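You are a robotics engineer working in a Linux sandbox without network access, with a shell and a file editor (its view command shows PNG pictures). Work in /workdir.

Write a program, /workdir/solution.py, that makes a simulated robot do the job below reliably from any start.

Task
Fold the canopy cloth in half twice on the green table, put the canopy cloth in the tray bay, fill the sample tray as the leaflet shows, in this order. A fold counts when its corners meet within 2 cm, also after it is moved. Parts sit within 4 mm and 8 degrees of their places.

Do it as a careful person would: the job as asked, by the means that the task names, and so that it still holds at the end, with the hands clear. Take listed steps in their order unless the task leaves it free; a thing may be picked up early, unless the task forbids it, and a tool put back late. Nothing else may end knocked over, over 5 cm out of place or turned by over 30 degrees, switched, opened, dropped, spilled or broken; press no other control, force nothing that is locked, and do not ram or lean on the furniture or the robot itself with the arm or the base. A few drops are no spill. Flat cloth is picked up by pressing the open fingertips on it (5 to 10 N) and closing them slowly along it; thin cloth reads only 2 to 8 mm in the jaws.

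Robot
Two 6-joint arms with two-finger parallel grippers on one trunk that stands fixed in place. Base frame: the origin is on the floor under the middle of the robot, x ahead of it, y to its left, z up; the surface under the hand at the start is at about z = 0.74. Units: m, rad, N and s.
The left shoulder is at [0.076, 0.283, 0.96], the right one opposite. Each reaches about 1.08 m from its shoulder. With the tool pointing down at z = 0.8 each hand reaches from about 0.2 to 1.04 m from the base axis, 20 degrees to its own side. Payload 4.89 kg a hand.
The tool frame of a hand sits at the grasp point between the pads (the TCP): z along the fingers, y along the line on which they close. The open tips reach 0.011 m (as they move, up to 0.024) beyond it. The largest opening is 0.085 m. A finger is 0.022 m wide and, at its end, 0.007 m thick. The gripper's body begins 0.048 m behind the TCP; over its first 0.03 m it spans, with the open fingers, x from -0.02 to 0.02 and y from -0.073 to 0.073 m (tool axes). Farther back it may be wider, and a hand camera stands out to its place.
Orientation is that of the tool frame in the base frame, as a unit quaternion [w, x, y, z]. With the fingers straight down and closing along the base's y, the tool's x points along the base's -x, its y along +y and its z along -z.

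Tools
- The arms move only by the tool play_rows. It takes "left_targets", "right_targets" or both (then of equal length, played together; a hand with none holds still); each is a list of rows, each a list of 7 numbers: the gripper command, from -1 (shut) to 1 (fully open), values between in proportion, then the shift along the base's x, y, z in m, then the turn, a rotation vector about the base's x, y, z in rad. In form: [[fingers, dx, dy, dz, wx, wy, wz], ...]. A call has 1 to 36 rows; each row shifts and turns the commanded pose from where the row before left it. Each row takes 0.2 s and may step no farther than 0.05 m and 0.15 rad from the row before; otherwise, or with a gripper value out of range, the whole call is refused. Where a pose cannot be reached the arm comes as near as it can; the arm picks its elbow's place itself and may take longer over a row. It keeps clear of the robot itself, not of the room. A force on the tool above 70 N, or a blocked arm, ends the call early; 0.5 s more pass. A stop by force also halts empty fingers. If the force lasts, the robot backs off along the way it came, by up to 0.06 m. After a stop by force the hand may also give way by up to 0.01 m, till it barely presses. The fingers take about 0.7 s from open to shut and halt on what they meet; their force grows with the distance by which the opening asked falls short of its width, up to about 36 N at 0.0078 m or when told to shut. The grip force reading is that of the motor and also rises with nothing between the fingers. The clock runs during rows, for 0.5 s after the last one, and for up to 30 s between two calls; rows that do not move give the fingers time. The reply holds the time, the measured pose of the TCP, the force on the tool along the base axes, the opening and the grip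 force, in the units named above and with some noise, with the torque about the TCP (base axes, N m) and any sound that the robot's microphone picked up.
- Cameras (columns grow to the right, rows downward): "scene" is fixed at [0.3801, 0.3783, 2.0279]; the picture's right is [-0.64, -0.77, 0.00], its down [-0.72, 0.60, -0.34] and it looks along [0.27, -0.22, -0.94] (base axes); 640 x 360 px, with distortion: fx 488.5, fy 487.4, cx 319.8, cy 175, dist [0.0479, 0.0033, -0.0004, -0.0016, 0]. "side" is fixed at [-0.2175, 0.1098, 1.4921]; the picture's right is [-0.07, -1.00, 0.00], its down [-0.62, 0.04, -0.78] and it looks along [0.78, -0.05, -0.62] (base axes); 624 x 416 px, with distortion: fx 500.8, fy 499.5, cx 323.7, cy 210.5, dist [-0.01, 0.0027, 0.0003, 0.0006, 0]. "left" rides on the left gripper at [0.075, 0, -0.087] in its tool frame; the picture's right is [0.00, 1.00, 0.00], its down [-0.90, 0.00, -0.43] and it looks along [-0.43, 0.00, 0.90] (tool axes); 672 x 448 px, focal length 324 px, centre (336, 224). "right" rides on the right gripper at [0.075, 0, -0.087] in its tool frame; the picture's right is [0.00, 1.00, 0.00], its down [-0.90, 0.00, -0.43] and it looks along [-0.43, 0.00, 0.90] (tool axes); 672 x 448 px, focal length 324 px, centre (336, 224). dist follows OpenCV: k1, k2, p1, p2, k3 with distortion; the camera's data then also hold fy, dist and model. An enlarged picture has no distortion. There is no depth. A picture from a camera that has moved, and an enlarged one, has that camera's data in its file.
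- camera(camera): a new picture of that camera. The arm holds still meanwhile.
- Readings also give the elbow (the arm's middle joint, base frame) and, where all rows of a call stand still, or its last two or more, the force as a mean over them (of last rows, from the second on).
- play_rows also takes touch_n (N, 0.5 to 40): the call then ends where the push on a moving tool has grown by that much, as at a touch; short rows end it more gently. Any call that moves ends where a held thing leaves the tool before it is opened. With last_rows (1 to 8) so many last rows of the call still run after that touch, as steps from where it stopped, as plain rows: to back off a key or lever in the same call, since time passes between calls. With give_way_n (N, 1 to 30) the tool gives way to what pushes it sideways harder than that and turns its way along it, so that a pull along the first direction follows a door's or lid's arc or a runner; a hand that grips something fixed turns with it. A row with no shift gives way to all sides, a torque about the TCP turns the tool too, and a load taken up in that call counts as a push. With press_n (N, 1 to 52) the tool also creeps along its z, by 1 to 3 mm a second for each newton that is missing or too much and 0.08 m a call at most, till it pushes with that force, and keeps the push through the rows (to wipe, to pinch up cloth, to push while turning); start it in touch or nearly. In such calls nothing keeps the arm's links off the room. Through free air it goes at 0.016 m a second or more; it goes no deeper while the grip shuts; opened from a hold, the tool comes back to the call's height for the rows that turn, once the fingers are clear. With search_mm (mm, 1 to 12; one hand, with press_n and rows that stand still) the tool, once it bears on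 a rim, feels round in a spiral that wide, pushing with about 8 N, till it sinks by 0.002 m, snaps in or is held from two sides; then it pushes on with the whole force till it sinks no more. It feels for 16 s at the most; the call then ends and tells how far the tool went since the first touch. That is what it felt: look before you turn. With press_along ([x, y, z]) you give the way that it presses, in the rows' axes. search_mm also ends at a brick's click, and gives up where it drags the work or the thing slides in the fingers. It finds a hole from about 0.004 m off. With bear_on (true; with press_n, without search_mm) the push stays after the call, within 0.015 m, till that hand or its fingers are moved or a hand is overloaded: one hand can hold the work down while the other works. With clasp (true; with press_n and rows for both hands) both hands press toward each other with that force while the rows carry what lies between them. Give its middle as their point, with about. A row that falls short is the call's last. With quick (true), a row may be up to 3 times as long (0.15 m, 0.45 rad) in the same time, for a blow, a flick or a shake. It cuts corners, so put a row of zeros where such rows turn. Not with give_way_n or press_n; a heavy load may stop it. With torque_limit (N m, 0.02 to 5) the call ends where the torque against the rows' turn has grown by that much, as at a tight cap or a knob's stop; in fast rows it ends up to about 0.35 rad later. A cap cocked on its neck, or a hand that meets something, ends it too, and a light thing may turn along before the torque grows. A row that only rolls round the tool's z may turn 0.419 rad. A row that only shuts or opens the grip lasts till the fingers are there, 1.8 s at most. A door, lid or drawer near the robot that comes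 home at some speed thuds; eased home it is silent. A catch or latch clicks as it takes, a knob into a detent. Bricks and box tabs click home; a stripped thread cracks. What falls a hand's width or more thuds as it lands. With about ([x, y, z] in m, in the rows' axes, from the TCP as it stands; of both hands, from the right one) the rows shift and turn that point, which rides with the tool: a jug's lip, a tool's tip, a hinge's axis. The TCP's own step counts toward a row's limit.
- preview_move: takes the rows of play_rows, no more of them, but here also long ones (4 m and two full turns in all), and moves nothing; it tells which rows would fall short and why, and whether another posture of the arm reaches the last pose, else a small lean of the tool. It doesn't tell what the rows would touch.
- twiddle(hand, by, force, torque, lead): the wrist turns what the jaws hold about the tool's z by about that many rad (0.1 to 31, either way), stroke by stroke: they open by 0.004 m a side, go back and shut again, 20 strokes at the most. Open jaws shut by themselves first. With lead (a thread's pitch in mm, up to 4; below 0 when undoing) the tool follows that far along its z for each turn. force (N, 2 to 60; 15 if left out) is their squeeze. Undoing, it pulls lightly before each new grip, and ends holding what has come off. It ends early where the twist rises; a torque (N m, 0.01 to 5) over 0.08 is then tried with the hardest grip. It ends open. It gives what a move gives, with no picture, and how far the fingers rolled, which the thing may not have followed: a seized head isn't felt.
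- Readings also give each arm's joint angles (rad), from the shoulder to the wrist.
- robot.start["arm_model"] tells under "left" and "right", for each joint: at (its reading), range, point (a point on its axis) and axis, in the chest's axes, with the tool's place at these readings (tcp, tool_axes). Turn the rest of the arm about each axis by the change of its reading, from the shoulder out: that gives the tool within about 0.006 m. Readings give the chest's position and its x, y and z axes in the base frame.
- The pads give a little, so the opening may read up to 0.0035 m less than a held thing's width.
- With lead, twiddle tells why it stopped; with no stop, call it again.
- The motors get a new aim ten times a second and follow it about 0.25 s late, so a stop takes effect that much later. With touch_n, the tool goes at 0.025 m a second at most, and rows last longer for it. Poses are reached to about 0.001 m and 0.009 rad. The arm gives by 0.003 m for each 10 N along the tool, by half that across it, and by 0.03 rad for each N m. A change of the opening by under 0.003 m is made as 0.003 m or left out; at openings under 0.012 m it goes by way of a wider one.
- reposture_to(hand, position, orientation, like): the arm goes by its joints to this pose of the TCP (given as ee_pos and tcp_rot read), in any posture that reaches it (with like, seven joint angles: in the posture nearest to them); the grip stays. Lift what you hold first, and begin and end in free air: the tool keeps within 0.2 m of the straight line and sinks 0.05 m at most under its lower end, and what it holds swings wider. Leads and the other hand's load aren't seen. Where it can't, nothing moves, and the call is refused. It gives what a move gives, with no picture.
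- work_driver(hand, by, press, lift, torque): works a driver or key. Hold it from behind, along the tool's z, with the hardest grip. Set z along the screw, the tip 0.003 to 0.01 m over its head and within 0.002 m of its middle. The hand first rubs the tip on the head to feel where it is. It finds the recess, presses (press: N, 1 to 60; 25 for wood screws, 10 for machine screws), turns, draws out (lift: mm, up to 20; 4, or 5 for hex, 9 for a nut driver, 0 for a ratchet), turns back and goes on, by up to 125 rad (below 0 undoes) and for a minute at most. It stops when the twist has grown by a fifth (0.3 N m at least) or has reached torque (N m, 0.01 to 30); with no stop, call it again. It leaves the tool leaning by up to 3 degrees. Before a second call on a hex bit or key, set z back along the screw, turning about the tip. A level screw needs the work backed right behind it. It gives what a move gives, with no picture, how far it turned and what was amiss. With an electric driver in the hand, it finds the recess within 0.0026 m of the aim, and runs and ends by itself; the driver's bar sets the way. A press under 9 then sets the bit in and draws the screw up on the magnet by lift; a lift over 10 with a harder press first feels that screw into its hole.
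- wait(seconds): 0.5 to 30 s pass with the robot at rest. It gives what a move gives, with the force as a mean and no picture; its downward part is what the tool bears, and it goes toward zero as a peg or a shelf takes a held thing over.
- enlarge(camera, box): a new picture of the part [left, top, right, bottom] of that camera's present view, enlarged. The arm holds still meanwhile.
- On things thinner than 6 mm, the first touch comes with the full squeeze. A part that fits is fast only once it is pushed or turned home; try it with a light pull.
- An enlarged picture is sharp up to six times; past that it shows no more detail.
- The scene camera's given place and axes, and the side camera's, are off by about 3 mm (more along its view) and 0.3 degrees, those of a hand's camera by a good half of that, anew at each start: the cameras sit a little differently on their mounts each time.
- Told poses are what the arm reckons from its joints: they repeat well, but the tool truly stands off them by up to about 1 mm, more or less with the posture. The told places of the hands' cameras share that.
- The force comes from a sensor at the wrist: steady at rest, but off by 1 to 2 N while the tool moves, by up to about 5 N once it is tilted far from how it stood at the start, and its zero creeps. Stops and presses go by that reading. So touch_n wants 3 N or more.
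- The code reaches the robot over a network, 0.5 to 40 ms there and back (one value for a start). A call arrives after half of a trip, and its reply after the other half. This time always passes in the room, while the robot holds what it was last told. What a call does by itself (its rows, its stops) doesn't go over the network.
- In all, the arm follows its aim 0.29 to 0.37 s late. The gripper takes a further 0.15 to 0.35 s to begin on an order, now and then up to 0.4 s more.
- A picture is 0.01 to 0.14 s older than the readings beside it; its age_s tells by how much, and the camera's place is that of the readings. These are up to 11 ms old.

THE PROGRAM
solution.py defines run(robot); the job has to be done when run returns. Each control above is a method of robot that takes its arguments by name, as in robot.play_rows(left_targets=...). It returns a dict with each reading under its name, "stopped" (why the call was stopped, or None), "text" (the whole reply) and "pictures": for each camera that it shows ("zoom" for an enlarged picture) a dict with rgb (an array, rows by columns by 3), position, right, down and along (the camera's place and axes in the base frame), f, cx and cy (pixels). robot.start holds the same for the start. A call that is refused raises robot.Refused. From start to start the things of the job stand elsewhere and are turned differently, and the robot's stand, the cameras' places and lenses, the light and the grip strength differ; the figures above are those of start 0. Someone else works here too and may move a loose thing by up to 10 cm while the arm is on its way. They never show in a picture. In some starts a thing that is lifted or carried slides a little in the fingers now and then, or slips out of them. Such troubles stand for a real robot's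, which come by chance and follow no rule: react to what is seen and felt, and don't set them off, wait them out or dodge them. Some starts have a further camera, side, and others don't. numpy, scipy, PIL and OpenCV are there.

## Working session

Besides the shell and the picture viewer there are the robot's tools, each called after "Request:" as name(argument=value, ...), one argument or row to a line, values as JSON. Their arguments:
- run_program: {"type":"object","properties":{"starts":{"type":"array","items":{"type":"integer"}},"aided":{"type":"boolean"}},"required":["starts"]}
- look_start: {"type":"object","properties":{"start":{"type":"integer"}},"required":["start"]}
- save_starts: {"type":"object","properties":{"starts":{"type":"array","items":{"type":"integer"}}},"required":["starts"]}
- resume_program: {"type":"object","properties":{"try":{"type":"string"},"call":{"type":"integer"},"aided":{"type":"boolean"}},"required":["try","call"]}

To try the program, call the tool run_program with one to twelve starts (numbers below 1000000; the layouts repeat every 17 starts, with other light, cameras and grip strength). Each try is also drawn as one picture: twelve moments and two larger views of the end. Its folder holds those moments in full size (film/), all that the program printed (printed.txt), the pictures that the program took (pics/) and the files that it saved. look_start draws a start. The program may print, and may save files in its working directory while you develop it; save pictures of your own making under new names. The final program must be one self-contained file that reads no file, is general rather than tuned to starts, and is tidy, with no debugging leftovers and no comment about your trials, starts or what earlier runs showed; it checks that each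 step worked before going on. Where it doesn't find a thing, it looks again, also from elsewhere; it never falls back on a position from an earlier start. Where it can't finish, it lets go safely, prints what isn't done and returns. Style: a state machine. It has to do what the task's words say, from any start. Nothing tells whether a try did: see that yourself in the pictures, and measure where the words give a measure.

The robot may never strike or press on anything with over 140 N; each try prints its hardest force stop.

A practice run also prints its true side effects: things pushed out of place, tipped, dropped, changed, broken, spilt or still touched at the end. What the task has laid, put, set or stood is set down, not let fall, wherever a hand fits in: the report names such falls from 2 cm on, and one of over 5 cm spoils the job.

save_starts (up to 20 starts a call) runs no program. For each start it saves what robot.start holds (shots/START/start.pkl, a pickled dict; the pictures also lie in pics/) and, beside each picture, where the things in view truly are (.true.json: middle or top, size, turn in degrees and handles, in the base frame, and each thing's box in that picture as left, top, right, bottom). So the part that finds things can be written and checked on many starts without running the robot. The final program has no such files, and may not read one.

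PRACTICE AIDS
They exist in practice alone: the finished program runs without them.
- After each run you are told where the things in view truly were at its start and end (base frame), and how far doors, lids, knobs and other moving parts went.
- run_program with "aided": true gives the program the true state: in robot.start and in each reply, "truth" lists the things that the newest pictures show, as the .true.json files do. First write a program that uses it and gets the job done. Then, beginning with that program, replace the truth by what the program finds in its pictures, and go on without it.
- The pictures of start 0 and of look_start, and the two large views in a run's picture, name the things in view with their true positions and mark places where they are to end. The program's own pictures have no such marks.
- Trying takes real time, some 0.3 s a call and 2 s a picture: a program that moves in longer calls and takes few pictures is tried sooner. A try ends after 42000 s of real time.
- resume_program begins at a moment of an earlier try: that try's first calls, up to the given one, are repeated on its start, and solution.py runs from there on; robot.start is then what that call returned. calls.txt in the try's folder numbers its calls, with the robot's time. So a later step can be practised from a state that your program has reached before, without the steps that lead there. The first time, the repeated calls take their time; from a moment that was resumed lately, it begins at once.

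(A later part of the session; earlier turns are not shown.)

Request:
run_program(
  starts=[0,8,14,16,1,3,5,7,2,4,6,10],
  aided=true,
)

```text
start 0: the program ran to its end; ended at 877 s after 389 calls; force stops 0; side effects: none; picture: runs/022_start0/film.png
truly, at the start (base frame, m): canopy cloth middle [0.931, 0.224, 0.753], its own corners [[0.91, 0.359, 0.752], [0.917, 0.258, 0.741], [0.978, 0.168, 0.741], [1.018, 0.222, 0.75]], 32% lying open; green table top [0.919, 0.156, 0.74], turned -135.0 degrees; tray bay top [0.742, 0.015, 0.745], turned -135.0 degrees; red sample handle middle [0.691, -0.185, 0.779], turned -102.0 degrees; black sample handle middle [0.507, -0.157, 0.779], turned 111.0 degrees; blue sample handle middle [0.427, -0.041, 0.779], turned 53.0 degrees; yellow sample handle middle [0.56, -0.097, 0.779], turned -43.0 degrees; black sample runner middle [0.375, 0.048, 0.762], turned 74.0 degrees; white sample runner middle [0.483, 0.016, 0.762], turned 166.0 degrees; brown sample knob middle [0.313, -0.018, 0.759], turned 105.0 degrees; pink sample knob middle [0.65, -0.121, 0.759], turned -32.0 degrees; brown sample ferrule middle [0.441, 0.044, 0.767], turned 25.0 degrees; gold sample ferrule middle [0.764, -0.296, 0.767], turned -16.0 degrees; silver sample finial middle [0.507, -0.034, 0.755], turned 59.0 degrees; teal sample finial middle [0.649, -0.273, 0.755], turned 65.0 degrees; sample tray middle [0.677, 0.08, 0.752], turned -135.0 degrees
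truly, at the end (base frame, m): canopy cloth middle [0.735, 0.032, 0.756], its own corners [[0.794, 0.127, 0.741], [0.786, -0.044, 0.746], [0.697, 0.053, 0.748], [0.682, -0.035, 0.758]], 32% lying open; green table top [0.919, 0.156, 0.74], turned -135.0 degrees; tray bay top [0.732, 0.018, 0.745], turned -136.0 degrees; red sample handle middle [0.691, -0.185, 0.779], turned -102.0 degrees; black sample handle middle [0.507, -0.157, 0.779], turned 111.0 degrees; blue sample handle middle [0.427, -0.041, 0.779], turned 53.0 degrees; yellow sample handle middle [0.56, -0.097, 0.779], turned -43.0 degrees; black sample runner middle [0.375, 0.048, 0.762], turned 74.0 degrees; white sample runner middle [0.483, 0.016, 0.762], turned 166.0 degrees; brown sample knob middle [0.313, -0.018, 0.759], turned 105.0 degrees; pink sample knob middle [0.65, -0.121, 0.759], turned -32.0 degrees; brown sample ferrule middle [0.441, 0.044, 0.767], turned 25.0 degrees; gold sample ferrule middle [0.764, -0.296, 0.767], turned -16.0 degrees; silver sample finial middle [0.507, -0.034, 0.755], turned 59.0 degrees; teal sample finial middle [0.649, -0.273, 0.755], turned 65.0 degrees; sample tray middle [0.668, 0.084, 0.752], turned -136.0 degrees
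0.32 s 0.38 P1 0.43 P2 0.54 s 0.61 P2 0.74 s 0.55 miss 0.54 P2 0.74 s 0.64 P2 0.90/36 smooth 0.91/33 s 0.74 P2 0.93/18 smooth 0.95/18 s 0.70 P2 0.95/28 smooth 0.94/15 P2 0.98/11 smooth 0.98/8 fold_once fold_again 0.50 [10,14,278] bring_to_edge 0.27 [55,58,143] stow 0.27 [45,63,149] stow 0.28 [43,62,148] stow 0.28 [42,60,147] inspect_bay 0.33 [92,108,194] 0.35 [90,105,198] finish

start 8: the program ran to its end; ended at 798 s after 370 calls; force stops 0; side effects: none; picture: runs/022_start8/film.png
truly, at the start (base frame, m): canopy cloth middle [0.855, 0.336, 0.754], its own corners [[0.868, 0.47, 0.755], [0.853, 0.372, 0.741], [0.878, 0.284, 0.741], [0.919, 0.327, 0.755]], 29% lying open; green table top [0.919, 0.156, 0.74], turned -135.0 degrees; tray bay top [0.742, 0.015, 0.745], turned -135.0 degrees; red sample handle middle [0.655, -0.324, 0.779], turned 114.0 degrees; black sample handle middle [0.508, -0.145, 0.779], turned -13.0 degrees; blue sample handle middle [0.468, -0.042, 0.779], turned 61.0 degrees; yellow sample handle middle [0.598, -0.061, 0.779], turned 39.0 degrees; black sample runner middle [0.548, 0.004, 0.762], turned -20.0 degrees; white sample runner middle [0.448, 0.106, 0.762], turned -155.0 degrees; brown sample knob middle [0.417, 0.032, 0.759], turned 147.0 degrees; pink sample knob middle [0.638, -0.147, 0.759], turned -177.0 degrees; brown sample ferrule middle [0.351, 0.026, 0.767], turned -139.0 degrees; gold sample ferrule middle [0.4, -0.088, 0.767], turned 138.0 degrees; silver sample finial middle [0.43, -0.128, 0.755], turned -17.0 degrees; teal sample finial middle [0.56, -0.109, 0.755], turned 6.0 degrees; leaflet middle [0.91, -0.154, 0.873], turned -132.0 degrees
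truly, at the end (base frame, m): canopy cloth middle [0.731, 0.005, 0.756], its own corners [[0.839, 0.059, 0.749], [0.646, 0.019, 0.752], [0.642, 0.012, 0.746], [0.735, 0.016, 0.745]], 26% lying open; green table top [0.919, 0.156, 0.74], turned -135.0 degrees; tray bay top [0.742, 0.015, 0.745], turned -135.0 degrees; red sample handle middle [0.655, -0.324, 0.779], turned 114.0 degrees; black sample handle middle [0.508, -0.145, 0.779], turned -13.0 degrees; blue sample handle middle [0.468, -0.042, 0.779], turned 61.0 degrees; yellow sample handle middle [0.598, -0.061, 0.779], turned 39.0 degrees; black sample runner middle [0.548, 0.004, 0.762], turned -20.0 degrees; white sample runner middle [0.448, 0.106, 0.762], turned -155.0 degrees; brown sample knob middle [0.417, 0.032, 0.759], turned 147.0 degrees; pink sample knob middle [0.638, -0.147, 0.759], turned -177.0 degrees; brown sample ferrule middle [0.351, 0.026, 0.767], turned -139.0 degrees; gold sample ferrule middle [0.4, -0.088, 0.767], turned 138.0 degrees; silver sample finial middle [0.43, -0.128, 0.755], turned -17.0 degrees; teal sample finial middle [0.56, -0.109, 0.755], turned 6.0 degrees; sample tray middle [0.677, 0.08, 0.752], turned -135.0 degrees
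0.28 P2 0.38 s 0.40 P2 0.74 P2 0.61 s 0.59 P2 0.95/19 smooth 0.95/15 P2 0.92/23 smooth 0.94/22 P2 0.98/16 smooth 0.95/24 P2 0.97/18 smooth 0.94/25 P2 0.95/20 smooth 0.94/17 fold_once fold_again 0.49 [21,61,280] bring_to_edge 0.29 [13,26,227] stow 0.29 [16,32,224] inspect_bay 0.28 [10,88,197] 0.29 [10,89,203] finish

start 14: the program ran to its end; ended at 823 s after 365 calls; force stops 0; side effects: none; picture: runs/022_start14/film.png
truly, at the start (base frame, m): canopy cloth middle [0.855, 0.323, 0.757], its own corners [[0.837, 0.448, 0.749], [0.862, 0.363, 0.741], [0.87, 0.272, 0.74], [0.867, 0.35, 0.76]], 27% lying open; green table top [0.919, 0.156, 0.74], turned -135.0 degrees; tray bay top [0.742, 0.015, 0.745], turned -135.0 degrees; red sample handle middle [0.693, -0.318, 0.779], turned -78.0 degrees; black sample handle middle [0.533, -0.115, 0.779], turned 53.0 degrees; blue sample handle middle [0.562, -0.016, 0.779], turned 55.0 degrees; yellow sample handle middle [0.758, -0.183, 0.779], turned -113.0 degrees; black sample runner middle [0.356, -0.057, 0.762], turned -93.0 degrees; white sample runner middle [0.473, 0.028, 0.762], turned -132.0 degrees; brown sample knob middle [0.565, -0.179, 0.759], turned 141.0 degrees; pink sample knob middle [0.453, -0.035, 0.759], turned 64.0 degrees; brown sample ferrule middle [0.75, -0.262, 0.767], turned 175.0 degrees; gold sample ferrule middle [0.354, 0.02, 0.767], turned -73.0 degrees; silver sample finial middle [0.663, -0.162, 0.755], turned -125.0 degrees; teal sample finial middle [0.427, 0.073, 0.755], turned -88.0 degrees; sample tray middle [0.677, 0.08, 0.752], turned -135.0 degrees
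truly, at the end (base frame, m): canopy cloth middle [0.743, 0.018, 0.751], its own corners [[0.669, -0.003, 0.746], [0.711, 0.021, 0.747], [0.659, 0.021, 0.749], [0.648, 0.019, 0.746]], 25% lying open; green table top [0.919, 0.156, 0.74], turned -135.0 degrees; tray bay top [0.742, 0.015, 0.745], turned -135.0 degrees; red sample handle middle [0.693, -0.318, 0.779], turned -78.0 degrees; black sample handle middle [0.533, -0.115, 0.779], turned 53.0 degrees; blue sample handle middle [0.562, -0.016, 0.779], turned 55.0 degrees; yellow sample handle middle [0.758, -0.183, 0.779], turned -113.0 degrees; black sample runner middle [0.356, -0.057, 0.762], turned -93.0 degrees; white sample runner middle [0.473, 0.028, 0.762], turned -132.0 degrees; brown sample knob middle [0.565, -0.179, 0.759], turned 141.0 degrees; pink sample knob middle [0.453, -0.035, 0.759], turned 64.0 degrees; brown sample ferrule middle [0.75, -0.262, 0.767], turned 175.0 degrees; gold sample ferrule middle [0.354, 0.02, 0.767], turned -73.0 degrees; silver sample finial middle [0.663, -0.162, 0.755], turned -125.0 degrees; teal sample finial middle [0.427, 0.073, 0.755], turned -88.0 degrees; sample tray middle [0.677, 0.08, 0.752], turned -135.0 degrees
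0.26 P2 0.52 s 0.50 P2 0.91/31 smooth 0.88/49 s 0.61 s 0.64 P2 0.68 s 0.49 P2 0.89/44 smooth 0.93/37 P2 0.86/58 smooth 0.86/59 s 0.70 P2 0.47 s 0.46 P2 0.85/40 smooth 0.89/44 s 0.65 P2 0.93/24 smooth 0.95/17 fold_once fold_again 0.50 [16,30,290] bring_to_edge 0.27 [18,35,67] stow 0.26 [21,32,61] stow 0.25 [21,28,62] inspect_bay 0.27 [24,28,54] 0.27 [12,26,63] finish

start 16: the program ran to its end; ended at 730 s after 335 calls; force stops 0; side effects: none; picture: runs/022_start16/film.png
truly, at the start (base frame, m): canopy cloth middle [0.856, 0.357, 0.768], its own corners [[0.902, 0.456, 0.741], [0.872, 0.356, 0.741], [0.859, 0.284, 0.758], [0.848, 0.375, 0.768]], 18% lying open; green table top [0.919, 0.156, 0.74], turned -135.0 degrees; tray bay top [0.742, 0.015, 0.745], turned -135.0 degrees; red sample handle middle [0.714, -0.298, 0.779], turned -30.0 degrees; black sample handle middle [0.761, -0.237, 0.779], turned -44.0 degrees; blue sample handle middle [0.596, -0.11, 0.779], turned 130.0 degrees; yellow sample handle middle [0.494, -0.04, 0.779], turned 11.0 degrees; black sample runner middle [0.446, -0.111, 0.762], turned 22.0 degrees; white sample runner middle [0.437, 0.074, 0.762], turned 102.0 degrees; brown sample knob middle [0.382, -0.059, 0.759], turned -112.0 degrees; pink sample knob middle [0.678, -0.223, 0.759], turned -121.0 degrees; brown sample ferrule middle [0.529, 0.011, 0.767], turned 102.0 degrees; gold sample ferrule middle [0.491, -0.136, 0.767], turned -121.0 degrees; silver sample finial middle [0.661, -0.154, 0.755], turned 119.0 degrees; teal sample finial middle [0.548, -0.22, 0.755], turned -91.0 degrees; sample tray middle [0.677, 0.08, 0.752], turned -135.0 degrees
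truly, at the end (base frame, m): canopy cloth middle [0.739, 0.019, 0.752], its own corners [[0.66, 0.005, 0.746], [0.668, 0.022, 0.749], [0.643, 0.012, 0.757], [0.715, 0.075, 0.745]], 23% lying open; green table top [0.919, 0.156, 0.74], turned -135.0 degrees; tray bay top [0.741, 0.015, 0.745], turned -135.0 degrees; red sample handle middle [0.714, -0.298, 0.779], turned -30.0 degrees; black sample handle middle [0.761, -0.237, 0.779], turned -44.0 degrees; blue sample handle middle [0.596, -0.11, 0.779], turned 130.0 degrees; yellow sample handle middle [0.494, -0.04, 0.779], turned 11.0 degrees; black sample runner middle [0.446, -0.111, 0.762], turned 22.0 degrees; white sample runner middle [0.437, 0.074, 0.762], turned 102.0 degrees; brown sample knob middle [0.382, -0.059, 0.759], turned -112.0 degrees; pink sample knob middle [0.678, -0.223, 0.759], turned -121.0 degrees; brown sample ferrule middle [0.529, 0.011, 0.767], turned 102.0 degrees; gold sample ferrule middle [0.491, -0.136, 0.767], turned -121.0 degrees; silver sample finial middle [0.661, -0.154, 0.755], turned 119.0 degrees; teal sample finial middle [0.548, -0.22, 0.755], turned -91.0 degrees; sample tray middle [0.676, 0.08, 0.752], turned -135.0 degrees
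0.17 s 0.22 s 0.23 P2 0.58 s 0.57 P2 0.98/17 smooth 0.94/33 s 0.94/24 P2 0.99/15 smooth 1.00/14 P2 1.00/16 smooth 0.95/33 P2 0.98/20 smooth 0.96/17 P2 0.97/25 smooth 0.97/17 fold_once fold_again 0.51 [24,24,279] bring_to_edge 0.27 [11,21,33] stow 0.27 [14,20,30] inspect_bay 0.26 [17,27,97] 0.25 [19,21,96] finish

start 1: the program ran to its end; ended at 652 s after 300 calls; force stops 0; side effects: none; picture: runs/022_start1/film.png
truly, at the start (base frame, m): canopy cloth middle [0.894, 0.279, 0.75], its own corners [[0.94, 0.423, 0.741], [0.911, 0.308, 0.741], [0.862, 0.171, 0.741], [0.956, 0.26, 0.741]], 37% lying open; green table top [0.919, 0.156, 0.74], turned -135.0 degrees; tray bay top [0.742, 0.015, 0.745], turned -135.0 degrees; red sample handle middle [0.708, -0.326, 0.779], turned 13.0 degrees; black sample handle middle [0.495, -0.184, 0.779], turned 140.0 degrees; blue sample handle middle [0.667, -0.123, 0.779], turned 35.0 degrees; yellow sample handle middle [0.576, -0.25, 0.779], turned 110.0 degrees; black sample runner middle [0.432, 0.114, 0.762], turned 174.0 degrees; white sample runner middle [0.371, -0.073, 0.762], turned -55.0 degrees; brown sample knob middle [0.557, -0.134, 0.759], turned -137.0 degrees; pink sample knob middle [0.467, 0.048, 0.759], turned -140.0 degrees; brown sample ferrule middle [0.621, -0.095, 0.767], turned -1.0 degrees; gold sample ferrule middle [0.402, 0.034, 0.767], turned 88.0 degrees; silver sample finial middle [0.547, 0.011, 0.755], turned 144.0 degrees; teal sample finial middle [0.522, -0.085, 0.755], turned -75.0 degrees; sample tray middle [0.677, 0.08, 0.752], turned -135.0 degrees
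truly, at the end (base frame, m): canopy cloth middle [0.696, 0.391, 0.729], its own corners [[0.628, 0.368, 0.685], [0.635, 0.359, 0.695], [0.636, 0.352, 0.686], [0.625, 0.377, 0.689]], 17% lying open; green table top [0.919, 0.156, 0.74], turned -135.0 degrees; tray bay top [0.742, 0.015, 0.745], turned -135.0 degrees; red sample handle middle [0.708, -0.326, 0.779], turned 13.0 degrees; black sample handle middle [0.495, -0.184, 0.779], turned 140.0 degrees; blue sample handle middle [0.667, -0.123, 0.779], turned 35.0 degrees; yellow sample handle middle [0.576, -0.25, 0.779], turned 110.0 degrees; black sample runner middle [0.432, 0.114, 0.762], turned 174.0 degrees; white sample runner middle [0.371, -0.073, 0.762], turned -55.0 degrees; brown sample knob middle [0.557, -0.134, 0.759], turned -137.0 degrees; pink sample knob middle [0.467, 0.048, 0.759], turned -140.0 degrees; brown sample ferrule middle [0.621, -0.095, 0.767], turned -1.0 degrees; gold sample ferrule middle [0.402, 0.034, 0.767], turned 88.0 degrees; silver sample finial middle [0.547, 0.011, 0.755], turned 144.0 degrees; teal sample finial middle [0.522, -0.085, 0.755], turned -75.0 degrees; sample tray middle [0.677, 0.08, 0.752], turned -135.0 degrees
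Not done: the cloth could not be put in the bay
0.36 s 0.39 P2 0.44 s 0.42 miss 0.43 P2 0.48 s 0.48 P2 0.50 s 0.50 P2 0.78 s 0.68 miss 0.68 P2 0.83 s 0.68 P2 0.99/9 smooth 0.99/7 fold_once fold_again 0.51 [8,8,285] bring_to_edge 0.25 [5,14,36] stow 0.24 [12,13,19] stow 0.21 [13,13,19] stow 0.16 [11,12,20] stow 0.16 [11,12,20] stow 0.16 [11,12,20] stow 0.16 [11,12,20] stow finish

start 3: the program ran to its end; ended at 408 s after 191 calls; force stops 0; side effects: none; picture: runs/022_start3/film.png
truly, at the start (base frame, m): canopy cloth middle [0.868, 0.273, 0.752], its own corners [[0.827, 0.409, 0.743], [0.867, 0.327, 0.741], [0.903, 0.246, 0.741], [0.921, 0.265, 0.761]], 36% lying open; green table top [0.919, 0.156, 0.74], turned -135.0 degrees; tray bay top [0.742, 0.015, 0.745], turned -135.0 degrees; red sample handle middle [0.436, -0.109, 0.779], turned -149.0 degrees; black sample handle middle [0.537, -0.058, 0.779], turned 105.0 degrees; blue sample handle middle [0.568, -0.255, 0.779], turned -21.0 degrees; yellow sample handle middle [0.533, -0.187, 0.779], turned 52.0 degrees; black sample runner middle [0.779, -0.248, 0.762], turned -97.0 degrees; white sample runner middle [0.529, 0.018, 0.762], turned -133.0 degrees; brown sample knob middle [0.472, -0.025, 0.759], turned -128.0 degrees; pink sample knob middle [0.382, 0.075, 0.759], turned -99.0 degrees; brown sample ferrule middle [0.618, -0.184, 0.767], turned 167.0 degrees; gold sample ferrule middle [0.712, -0.276, 0.767], turned -55.0 degrees; silver sample finial middle [0.639, -0.102, 0.755], turned 86.0 degrees; teal sample finial middle [0.36, 0.016, 0.755], turned -103.0 degrees; sample tray middle [0.677, 0.08, 0.752], turned -135.0 degrees
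truly, at the end (base frame, m): canopy cloth middle [0.71, 0.381, 0.74], its own corners [[0.617, 0.356, 0.713], [0.643, 0.37, 0.718], [0.65, 0.373, 0.697], [0.63, 0.379, 0.704]], 24% lying open; green table top [0.919, 0.156, 0.74], turned -135.0 degrees; tray bay top [0.742, 0.015, 0.745], turned -135.0 degrees; red sample handle middle [0.436, -0.109, 0.779], turned -149.0 degrees; black sample handle middle [0.537, -0.058, 0.779], turned 105.0 degrees; blue sample handle middle [0.568, -0.255, 0.779], turned -21.0 degrees; yellow sample handle middle [0.533, -0.187, 0.779], turned 52.0 degrees; black sample runner middle [0.779, -0.248, 0.762], turned -97.0 degrees; white sample runner middle [0.529, 0.018, 0.762], turned -133.0 degrees; brown sample knob middle [0.472, -0.025, 0.759], turned -128.0 degrees; pink sample knob middle [0.382, 0.075, 0.759], turned -99.0 degrees; brown sample ferrule middle [0.618, -0.184, 0.767], turned 167.0 degrees; gold sample ferrule middle [0.712, -0.276, 0.767], turned -55.0 degrees; silver sample finial middle [0.639, -0.102, 0.755], turned 86.0 degrees; teal sample finial middle [0.36, 0.016, 0.755], turned -103.0 degrees; sample tray middle [0.677, 0.08, 0.752], turned -135.0 degrees
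Not done: the cloth could not be put in the bay
0.36 P2 0.53 s 0.53 P2 0.92/28 smooth 0.80 P2 0.99/12 smooth 0.98/7 fold_once fold_again 0.51 [5,12,289] bring_to_edge 0.27 [15,23,40] stow 0.28 [21,22,40] stow 0.27 [23,23,38] stow 0.23 [21,22,40] stow 0.22 [21,22,40] stow 0.23 [21,22,40] stow 0.23 [21,22,40] stow finish

start 5: the program ran to its end; ended at 693 s after 327 calls; force stops 0; side effects: none; picture: runs/022_start5/film.png
truly, at the start (base frame, m): canopy cloth middle [0.959, 0.318, 0.757], its own corners [[0.966, 0.44, 0.755], [0.948, 0.347, 0.74], [0.988, 0.199, 0.741], [1.022, 0.279, 0.741]], 25% lying open; green table top [0.919, 0.226, 0.74], turned -135.0 degrees; tray bay top [0.742, 0.086, 0.745], turned -135.0 degrees; red sample handle middle [0.66, -0.118, 0.779], turned -19.0 degrees; black sample handle middle [0.615, -0.228, 0.779], turned -118.0 degrees; blue sample handle middle [0.512, -0.061, 0.779], turned 170.0 degrees; yellow sample handle middle [0.813, -0.202, 0.779], turned 166.0 degrees; black sample runner middle [0.685, -0.054, 0.762], turned -63.0 degrees; white sample runner middle [0.337, 0.037, 0.762], turned 76.0 degrees; brown sample knob middle [0.436, 0.164, 0.759], turned 157.0 degrees; pink sample knob middle [0.475, 0.019, 0.759], turned -177.0 degrees; brown sample ferrule middle [0.77, -0.122, 0.767], turned 119.0 degrees; gold sample ferrule middle [0.62, -0.052, 0.767], turned 113.0 degrees; silver sample finial middle [0.557, 0.025, 0.755], turned -83.0 degrees; teal sample finial middle [0.543, 0.08, 0.755], turned -37.0 degrees; sample tray middle [0.677, 0.151, 0.752], turned -135.0 degrees
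truly, at the end (base frame, m): canopy cloth middle [0.826, 0.364, 0.742], its own corners [[0.798, 0.538, 0.741], [0.64, 0.338, 0.748], [0.852, 0.174, 0.749], [1.018, 0.374, 0.742]], 92% lying open; green table top [0.919, 0.226, 0.74], turned -135.0 degrees; tray bay top [0.742, 0.086, 0.745], turned -135.0 degrees; red sample handle middle [0.66, -0.118, 0.779], turned -19.0 degrees; black sample handle middle [0.615, -0.228, 0.779], turned -118.0 degrees; blue sample handle middle [0.512, -0.061, 0.779], turned 170.0 degrees; yellow sample handle middle [0.813, -0.202, 0.779], turned 166.0 degrees; black sample runner middle [0.685, -0.054, 0.762], turned -63.0 degrees; white sample runner middle [0.337, 0.037, 0.762], turned 76.0 degrees; brown sample knob middle [0.436, 0.164, 0.759], turned 157.0 degrees; pink sample knob middle [0.475, 0.019, 0.759], turned -177.0 degrees; brown sample ferrule middle [0.77, -0.122, 0.767], turned 119.0 degrees; gold sample ferrule middle [0.62, -0.052, 0.767], turned 113.0 degrees; silver sample finial middle [0.557, 0.025, 0.755], turned -83.0 degrees; teal sample finial middle [0.543, 0.08, 0.755], turned -37.0 degrees
Not done: the cloth could not be spread out
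0.24 s 0.25 P2 0.58 s 0.54 P2 0.65 s 0.51 P2 0.31 s 0.38 s 0.39 P2 0.84 P2 0.96/22 smooth 0.92/44 P2 0.99/11 smooth 0.97/14 P2 0.97/19 smooth 0.95/20 s 0.95/19 miss 0.93/20 P2 0.97/15 smooth 0.95/18 P2 finish

start 7: the program ran to its end; ended at 380 s after 171 calls; force stops 0; side effects: none; picture: runs/022_start7/film.png
truly, at the start (base frame, m): canopy cloth middle [0.867, 0.306, 0.755], its own corners [[0.902, 0.443, 0.752], [0.865, 0.335, 0.741], [0.891, 0.23, 0.741], [0.977, 0.305, 0.741]], 32% lying open; green table top [0.919, 0.156, 0.74], turned -135.0 degrees; tray bay top [0.742, 0.015, 0.745], turned -135.0 degrees; red sample handle middle [0.583, -0.14, 0.779], turned 33.0 degrees; black sample handle middle [0.636, -0.096, 0.779], turned -8.0 degrees; blue sample handle middle [0.667, -0.209, 0.779], turned 162.0 degrees; yellow sample handle middle [0.746, -0.257, 0.779], turned 125.0 degrees; black sample runner middle [0.532, -0.21, 0.762], turned 45.0 degrees; white sample runner middle [0.423, 0.084, 0.762], turned 35.0 degrees; brown sample knob middle [0.376, 0.043, 0.759], turned 165.0 degrees; pink sample knob middle [0.449, -0.109, 0.759], turned -178.0 degrees; brown sample ferrule middle [0.528, -0.104, 0.767], turned -115.0 degrees; gold sample ferrule middle [0.548, -0.023, 0.767], turned 74.0 degrees; silver sample finial middle [0.387, -0.033, 0.755], turned 16.0 degrees; teal sample finial middle [0.505, 0.055, 0.755], turned -88.0 degrees; sample tray middle [0.677, 0.08, 0.752], turned -135.0 degrees
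truly, at the end (base frame, m): canopy cloth middle [0.768, 0.02, 0.755], its own corners [[0.698, 0.049, 0.746], [0.734, 0.086, 0.745], [0.73, 0.091, 0.746], [0.706, 0.073, 0.746]], 28% lying open; green table top [0.919, 0.156, 0.74], turned -135.0 degrees; tray bay top [0.742, 0.015, 0.745], turned -135.0 degrees; red sample handle middle [0.583, -0.14, 0.779], turned 33.0 degrees; black sample handle middle [0.636, -0.096, 0.779], turned -8.0 degrees; blue sample handle middle [0.667, -0.209, 0.779], turned 162.0 degrees; yellow sample handle middle [0.746, -0.257, 0.779], turned 125.0 degrees; black sample runner middle [0.532, -0.21, 0.762], turned 45.0 degrees; white sample runner middle [0.423, 0.084, 0.762], turned 35.0 degrees; brown sample knob middle [0.376, 0.043, 0.759], turned 165.0 degrees; pink sample knob middle [0.449, -0.109, 0.759], turned -178.0 degrees; brown sample ferrule middle [0.528, -0.104, 0.767], turned -115.0 degrees; gold sample ferrule middle [0.548, -0.023, 0.767], turned 74.0 degrees; silver sample finial middle [0.387, -0.033, 0.755], turned 16.0 degrees; teal sample finial middle [0.505, 0.055, 0.755], turned -88.0 degrees; sample tray middle [0.677, 0.08, 0.752], turned -135.0 degrees
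0.31 P2 0.69 s 0.61 P2 0.89/40 smooth 0.89/39 s 0.72 P2 0.99/15 smooth 0.99/8 fold_once fold_again 0.50 [5,6,286] bring_to_edge 0.27 [4,7,15] stow 0.26 [9,13,28] inspect_bay 0.32 [6,25,53] 0.30 [6,25,53] finish

start 2: the program ran to its end; ended at 812 s after 362 calls; force stops 0; side effects: none; picture: runs/022_start2/film.png
truly, at the start (base frame, m): canopy cloth middle [0.812, 0.187, 0.758], its own corners [[0.752, 0.297, 0.741], [0.803, 0.202, 0.741], [0.852, 0.159, 0.744], [0.78, 0.227, 0.777]], 22% lying open; green table top [0.94, 0.11, 0.74], turned -90.0 degrees; tray bay top [0.914, -0.115, 0.745], turned -90.0 degrees; red sample handle middle [0.966, -0.292, 0.779], turned 33.0 degrees; black sample handle middle [1.07, -0.321, 0.779], turned 177.0 degrees; blue sample handle middle [0.992, -0.394, 0.779], turned 81.0 degrees; yellow sample handle middle [0.712, -0.413, 0.779], turned 16.0 degrees; black sample runner middle [0.806, -0.362, 0.762], turned 131.0 degrees; white sample runner middle [0.638, -0.364, 0.762], turned -137.0 degrees; brown sample knob middle [0.685, -0.294, 0.759], turned -52.0 degrees; pink sample knob middle [0.755, -0.285, 0.759], turned 39.0 degrees; brown sample ferrule middle [0.883, -0.44, 0.767], turned 124.0 degrees; gold sample ferrule middle [0.872, -0.396, 0.767], turned -61.0 degrees; silver sample finial middle [0.906, -0.305, 0.755], turned 160.0 degrees; teal sample finial middle [0.809, -0.267, 0.755], turned 100.0 degrees; sample tray middle [0.822, -0.115, 0.752], turned -90.0 degrees
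truly, at the end (base frame, m): canopy cloth middle [0.911, -0.129, 0.756], its own corners [[0.914, -0.083, 0.746], [0.842, -0.074, 0.746], [0.844, -0.05, 0.746], [0.886, -0.136, 0.746]], 25% lying open; green table top [0.94, 0.11, 0.74], turned -90.0 degrees; tray bay top [0.914, -0.115, 0.745], turned -90.0 degrees; red sample handle middle [0.966, -0.292, 0.779], turned 33.0 degrees; black sample handle middle [1.07, -0.321, 0.779], turned 177.0 degrees; blue sample handle middle [0.992, -0.394, 0.779], turned 81.0 degrees; yellow sample handle middle [0.712, -0.413, 0.779], turned 16.0 degrees; black sample runner middle [0.806, -0.362, 0.762], turned 131.0 degrees; white sample runner middle [0.638, -0.364, 0.762], turned -137.0 degrees; brown sample knob middle [0.685, -0.294, 0.759], turned -52.0 degrees; pink sample knob middle [0.755, -0.285, 0.759], turned 39.0 degrees; brown sample ferrule middle [0.883, -0.44, 0.767], turned 124.0 degrees; gold sample ferrule middle [0.872, -0.396, 0.767], turned -61.0 degrees; silver sample finial middle [0.906, -0.305, 0.755], turned 160.0 degrees; teal sample finial middle [0.809, -0.267, 0.755], turned 100.0 degrees
0.22 P2 0.60 s 0.55 P2 0.75 s 0.67 P2 0.93/23 smooth 0.90/29 P2 0.91/23 smooth 0.89/23 s 0.65 P2 0.47 s 0.42 P2 0.84/41 smooth 0.83 s 0.63 P2 1.01/6 fold_once fold_again 0.51 [8,9,288] bring_to_edge 0.30 [27,57,179] stow 0.28 [23,62,185] stow 0.28 [24,56,189] inspect_bay 0.26 [25,59,95] 0.27 [24,60,96] finish

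start 4: the program ran to its end; ended at 381 s after 174 calls; force stops 0; side effects: none; picture: runs/022_start4/film.png
truly, at the start (base frame, m): canopy cloth middle [0.858, 0.254, 0.755], its own corners [[0.74, 0.301, 0.741], [0.836, 0.264, 0.741], [0.899, 0.257, 0.741], [0.844, 0.281, 0.77]], 27% lying open; green table top [0.94, 0.16, 0.74], turned -90.0 degrees; tray bay top [0.914, -0.065, 0.745], turned -90.0 degrees; red sample handle middle [0.857, -0.322, 0.779], turned -37.0 degrees; black sample handle middle [1.063, -0.156, 0.779], turned 148.0 degrees; blue sample handle middle [0.742, -0.381, 0.779], turned 125.0 degrees; yellow sample handle middle [0.929, -0.381, 0.779], turned -118.0 degrees; black sample runner middle [0.982, -0.218, 0.762], turned 32.0 degrees; white sample runner middle [0.78, -0.314, 0.762], turned -169.0 degrees; brown sample knob middle [0.716, -0.231, 0.759], turned -177.0 degrees; pink sample knob middle [0.665, -0.332, 0.759], turned 16.0 degrees; brown sample ferrule middle [1.042, -0.289, 0.767], turned -124.0 degrees; gold sample ferrule middle [0.769, -0.25, 0.767], turned 169.0 degrees; silver sample finial middle [0.663, -0.227, 0.755], turned 139.0 degrees; teal sample finial middle [0.928, -0.304, 0.755], turned -151.0 degrees
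truly, at the end (base frame, m): canopy cloth middle [0.924, -0.063, 0.754], its own corners [[0.933, 0.036, 0.765], [0.939, 0.036, 0.756], [0.854, -0.043, 0.746], [0.842, -0.034, 0.746]], 27% lying open; green table top [0.94, 0.16, 0.74], turned -90.0 degrees; tray bay top [0.914, -0.065, 0.745], turned -90.0 degrees; red sample handle middle [0.857, -0.322, 0.779], turned -37.0 degrees; black sample handle middle [1.063, -0.156, 0.779], turned 148.0 degrees; blue sample handle middle [0.742, -0.381, 0.779], turned 125.0 degrees; yellow sample handle middle [0.929, -0.381, 0.779], turned -118.0 degrees; black sample runner middle [0.982, -0.218, 0.762], turned 32.0 degrees; white sample runner middle [0.78, -0.314, 0.762], turned -169.0 degrees; brown sample knob middle [0.716, -0.231, 0.759], turned -177.0 degrees; pink sample knob middle [0.665, -0.332, 0.759], turned 16.0 degrees; brown sample ferrule middle [1.042, -0.289, 0.767], turned -124.0 degrees; gold sample ferrule middle [0.769, -0.25, 0.767], turned 169.0 degrees; silver sample finial middle [0.663, -0.227, 0.755], turned 139.0 degrees; teal sample finial middle [0.928, -0.304, 0.755], turned -151.0 degrees
0.28 s 0.29 P2 0.44 s 0.41 P2 0.80 s 0.62 P2 0.99/6 fold_once fold_again 0.50 [6,13,290] bring_to_edge 0.29 [15,20,48] stow 0.29 [15,15,48] stow 0.28 [14,15,49] inspect_bay 0.29 [11,21,116] 0.30 [11,15,120] finish

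start 6: the program ran to its end; ended at 625 s after 288 calls; force stops 0; side effects: none; picture: runs/022_start6/film.png
truly, at the start (base frame, m): canopy cloth middle [0.784, 0.128, 0.756], its own corners [[0.689, 0.23, 0.755], [0.759, 0.154, 0.741], [0.863, 0.104, 0.741], [0.861, 0.183, 0.741]], 30% lying open; green table top [0.94, 0.06, 0.74], turned -90.0 degrees; tray bay top [0.914, -0.165, 0.745], turned -90.0 degrees; red sample handle middle [0.823, -0.316, 0.779], turned 77.0 degrees; black sample handle middle [0.977, -0.372, 0.779], turned 117.0 degrees; blue sample handle middle [1.109, -0.384, 0.779], turned 71.0 degrees; yellow sample handle middle [0.832, -0.481, 0.779], turned 143.0 degrees; black sample runner middle [0.872, -0.379, 0.762], turned -173.0 degrees; white sample runner middle [0.627, -0.341, 0.762], turned 176.0 degrees; brown sample knob middle [0.725, -0.351, 0.759], turned 71.0 degrees; pink sample knob middle [1.009, -0.44, 0.759], turned 51.0 degrees; brown sample ferrule middle [0.643, -0.446, 0.767], turned 158.0 degrees; gold sample ferrule middle [0.763, -0.453, 0.767], turned -124.0 degrees; silver sample finial middle [0.788, -0.394, 0.755], turned 73.0 degrees; teal sample finial middle [1.04, -0.327, 0.755], turned -17.0 degrees
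truly, at the end (base frame, m): canopy cloth middle [0.925, -0.118, 0.757], its own corners [[0.873, -0.142, 0.748], [0.899, -0.201, 0.746], [0.85, -0.019, 0.741], [0.857, -0.054, 0.766]], 32% lying open; green table top [0.94, 0.06, 0.74], turned -90.0 degrees; tray bay top [0.914, -0.165, 0.745], turned -90.0 degrees; red sample handle middle [0.823, -0.316, 0.779], turned 77.0 degrees; black sample handle middle [0.977, -0.372, 0.779], turned 117.0 degrees; blue sample handle middle [1.109, -0.384, 0.779], turned 71.0 degrees; yellow sample handle middle [0.832, -0.481, 0.779], turned 143.0 degrees; black sample runner middle [0.872, -0.379, 0.762], turned -173.0 degrees; white sample runner middle [0.627, -0.341, 0.762], turned 176.0 degrees; brown sample knob middle [0.725, -0.351, 0.759], turned 71.0 degrees; pink sample knob middle [1.009, -0.44, 0.759], turned 51.0 degrees; brown sample ferrule middle [0.643, -0.446, 0.767], turned 158.0 degrees; gold sample ferrule middle [0.763, -0.453, 0.767], turned -124.0 degrees; silver sample finial middle [0.788, -0.394, 0.755], turned 73.0 degrees; teal sample finial middle [1.04, -0.327, 0.755], turned -17.0 degrees
0.29 miss 0.29 miss 0.29 s 0.31 P2 0.78 s 0.58 P2 0.91/26 smooth 0.89/39 s 0.72 P2 0.99/8 smooth 0.99/13 P2 0.96/13 smooth 0.97/9 fold_once fold_again 0.51 [17,18,292] bring_to_edge 0.26 [6,11,20] stow 0.26 [7,14,40] inspect_bay 0.32 [44,67,187] 0.34 [44,65,189] finish

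start 10: the program ran to its end; ended at 419 s after 193 calls; force stops 0; side effects: none; picture: runs/022_start10/film.png
truly, at the start (base frame, m): canopy cloth middle [0.903, 0.192, 0.753], its own corners [[0.789, 0.27, 0.752], [0.871, 0.213, 0.741], [0.988, 0.176, 0.741], [1.013, 0.239, 0.741]], 32% lying open; green table top [0.94, 0.11, 0.74], turned -90.0 degrees; tray bay top [0.914, -0.115, 0.745], turned -90.0 degrees; red sample handle middle [0.819, -0.395, 0.779], turned 138.0 degrees; black sample handle middle [0.967, -0.445, 0.779], turned -94.0 degrees; blue sample handle middle [0.989, -0.307, 0.779], turned -140.0 degrees; yellow sample handle middle [1.104, -0.302, 0.779], turned 36.0 degrees; black sample runner middle [0.731, -0.279, 0.762], turned 95.0 degrees; white sample runner middle [0.615, -0.287, 0.762], turned 84.0 degrees; brown sample knob middle [0.692, -0.429, 0.759], turned -9.0 degrees; pink sample knob middle [0.906, -0.38, 0.759], turned 137.0 degrees; brown sample ferrule middle [0.907, -0.274, 0.767], turned 55.0 degrees; gold sample ferrule middle [0.759, -0.42, 0.767], turned -65.0 degrees; silver sample finial middle [0.702, -0.372, 0.755], turned -88.0 degrees; teal sample finial middle [0.638, -0.379, 0.755], turned -31.0 degrees
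truly, at the end (base frame, m): canopy cloth middle [0.891, -0.131, 0.757], its own corners [[0.794, -0.148, 0.763], [0.909, -0.069, 0.746], [0.879, -0.095, 0.746], [0.927, -0.045, 0.745]], 26% lying open; green table top [0.94, 0.11, 0.74], turned -90.0 degrees; tray bay top [0.909, -0.115, 0.745], turned -90.0 degrees; red sample handle middle [0.819, -0.395, 0.779], turned 138.0 degrees; black sample handle middle [0.967, -0.445, 0.779], turned -94.0 degrees; blue sample handle middle [0.989, -0.307, 0.779], turned -140.0 degrees; yellow sample handle middle [1.104, -0.302, 0.779], turned 36.0 degrees; black sample runner middle [0.731, -0.279, 0.762], turned 95.0 degrees; white sample runner middle [0.615, -0.287, 0.762], turned 84.0 degrees; brown sample knob middle [0.692, -0.429, 0.759], turned -9.0 degrees; pink sample knob middle [0.906, -0.38, 0.759], turned 137.0 degrees; brown sample ferrule middle [0.907, -0.274, 0.767], turned 55.0 degrees; gold sample ferrule middle [0.759, -0.42, 0.767], turned -65.0 degrees; silver sample finial middle [0.702, -0.372, 0.755], turned -88.0 degrees; teal sample finial middle [0.638, -0.379, 0.755], turned -31.0 degrees
0.31 s 0.35 P2 0.73 s 0.66 P2 0.99/19 smooth 0.98/12 P2 1.00/11 smooth 0.99/9 fold_once fold_again 0.51 [4,16,282] bring_to_edge 0.28 [40,50,192] stow 0.28 [34,52,192] inspect_bay 0.26 [29,39,167] 0.27 [30,40,169] finish
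```

```bash
cd /workdir; ls; ls runs | tail -20; wc -l src/*
```

```text
__pycache__
build.sh
dev.py
fake.py
fake2.py
kite.py
lib0.py
mont.py
pics
runs
sheet.py
shots
snaps.py
solution.py
src
src_020
src_021
start0
t2.py
t3.py
t4.py
t5.py
t6.py
t7.py
t8.py
t_scene.py
tab.py
tmp
vis.py
vw.py
018_start4
019_start4
021_start17
021_start18
021_start19
021_start22
021_start23
021_start28
022_start0
022_start1
022_start10
022_start14
022_start16
022_start2
022_start3
022_start4
022_start5
022_start6
022_start7
022_start8
  441 src/a_base.py
  232 src/b_scene.py
  154 src/c_sheet.py
  471 src/d_cloth.py
   67 src/dbg.py
  182 src/g_job.py
   37 src/x_carry.py
   10 src/x_look.py
   73 src/x_pinch.py
   21 src/x_spread.py
 1688 total
```

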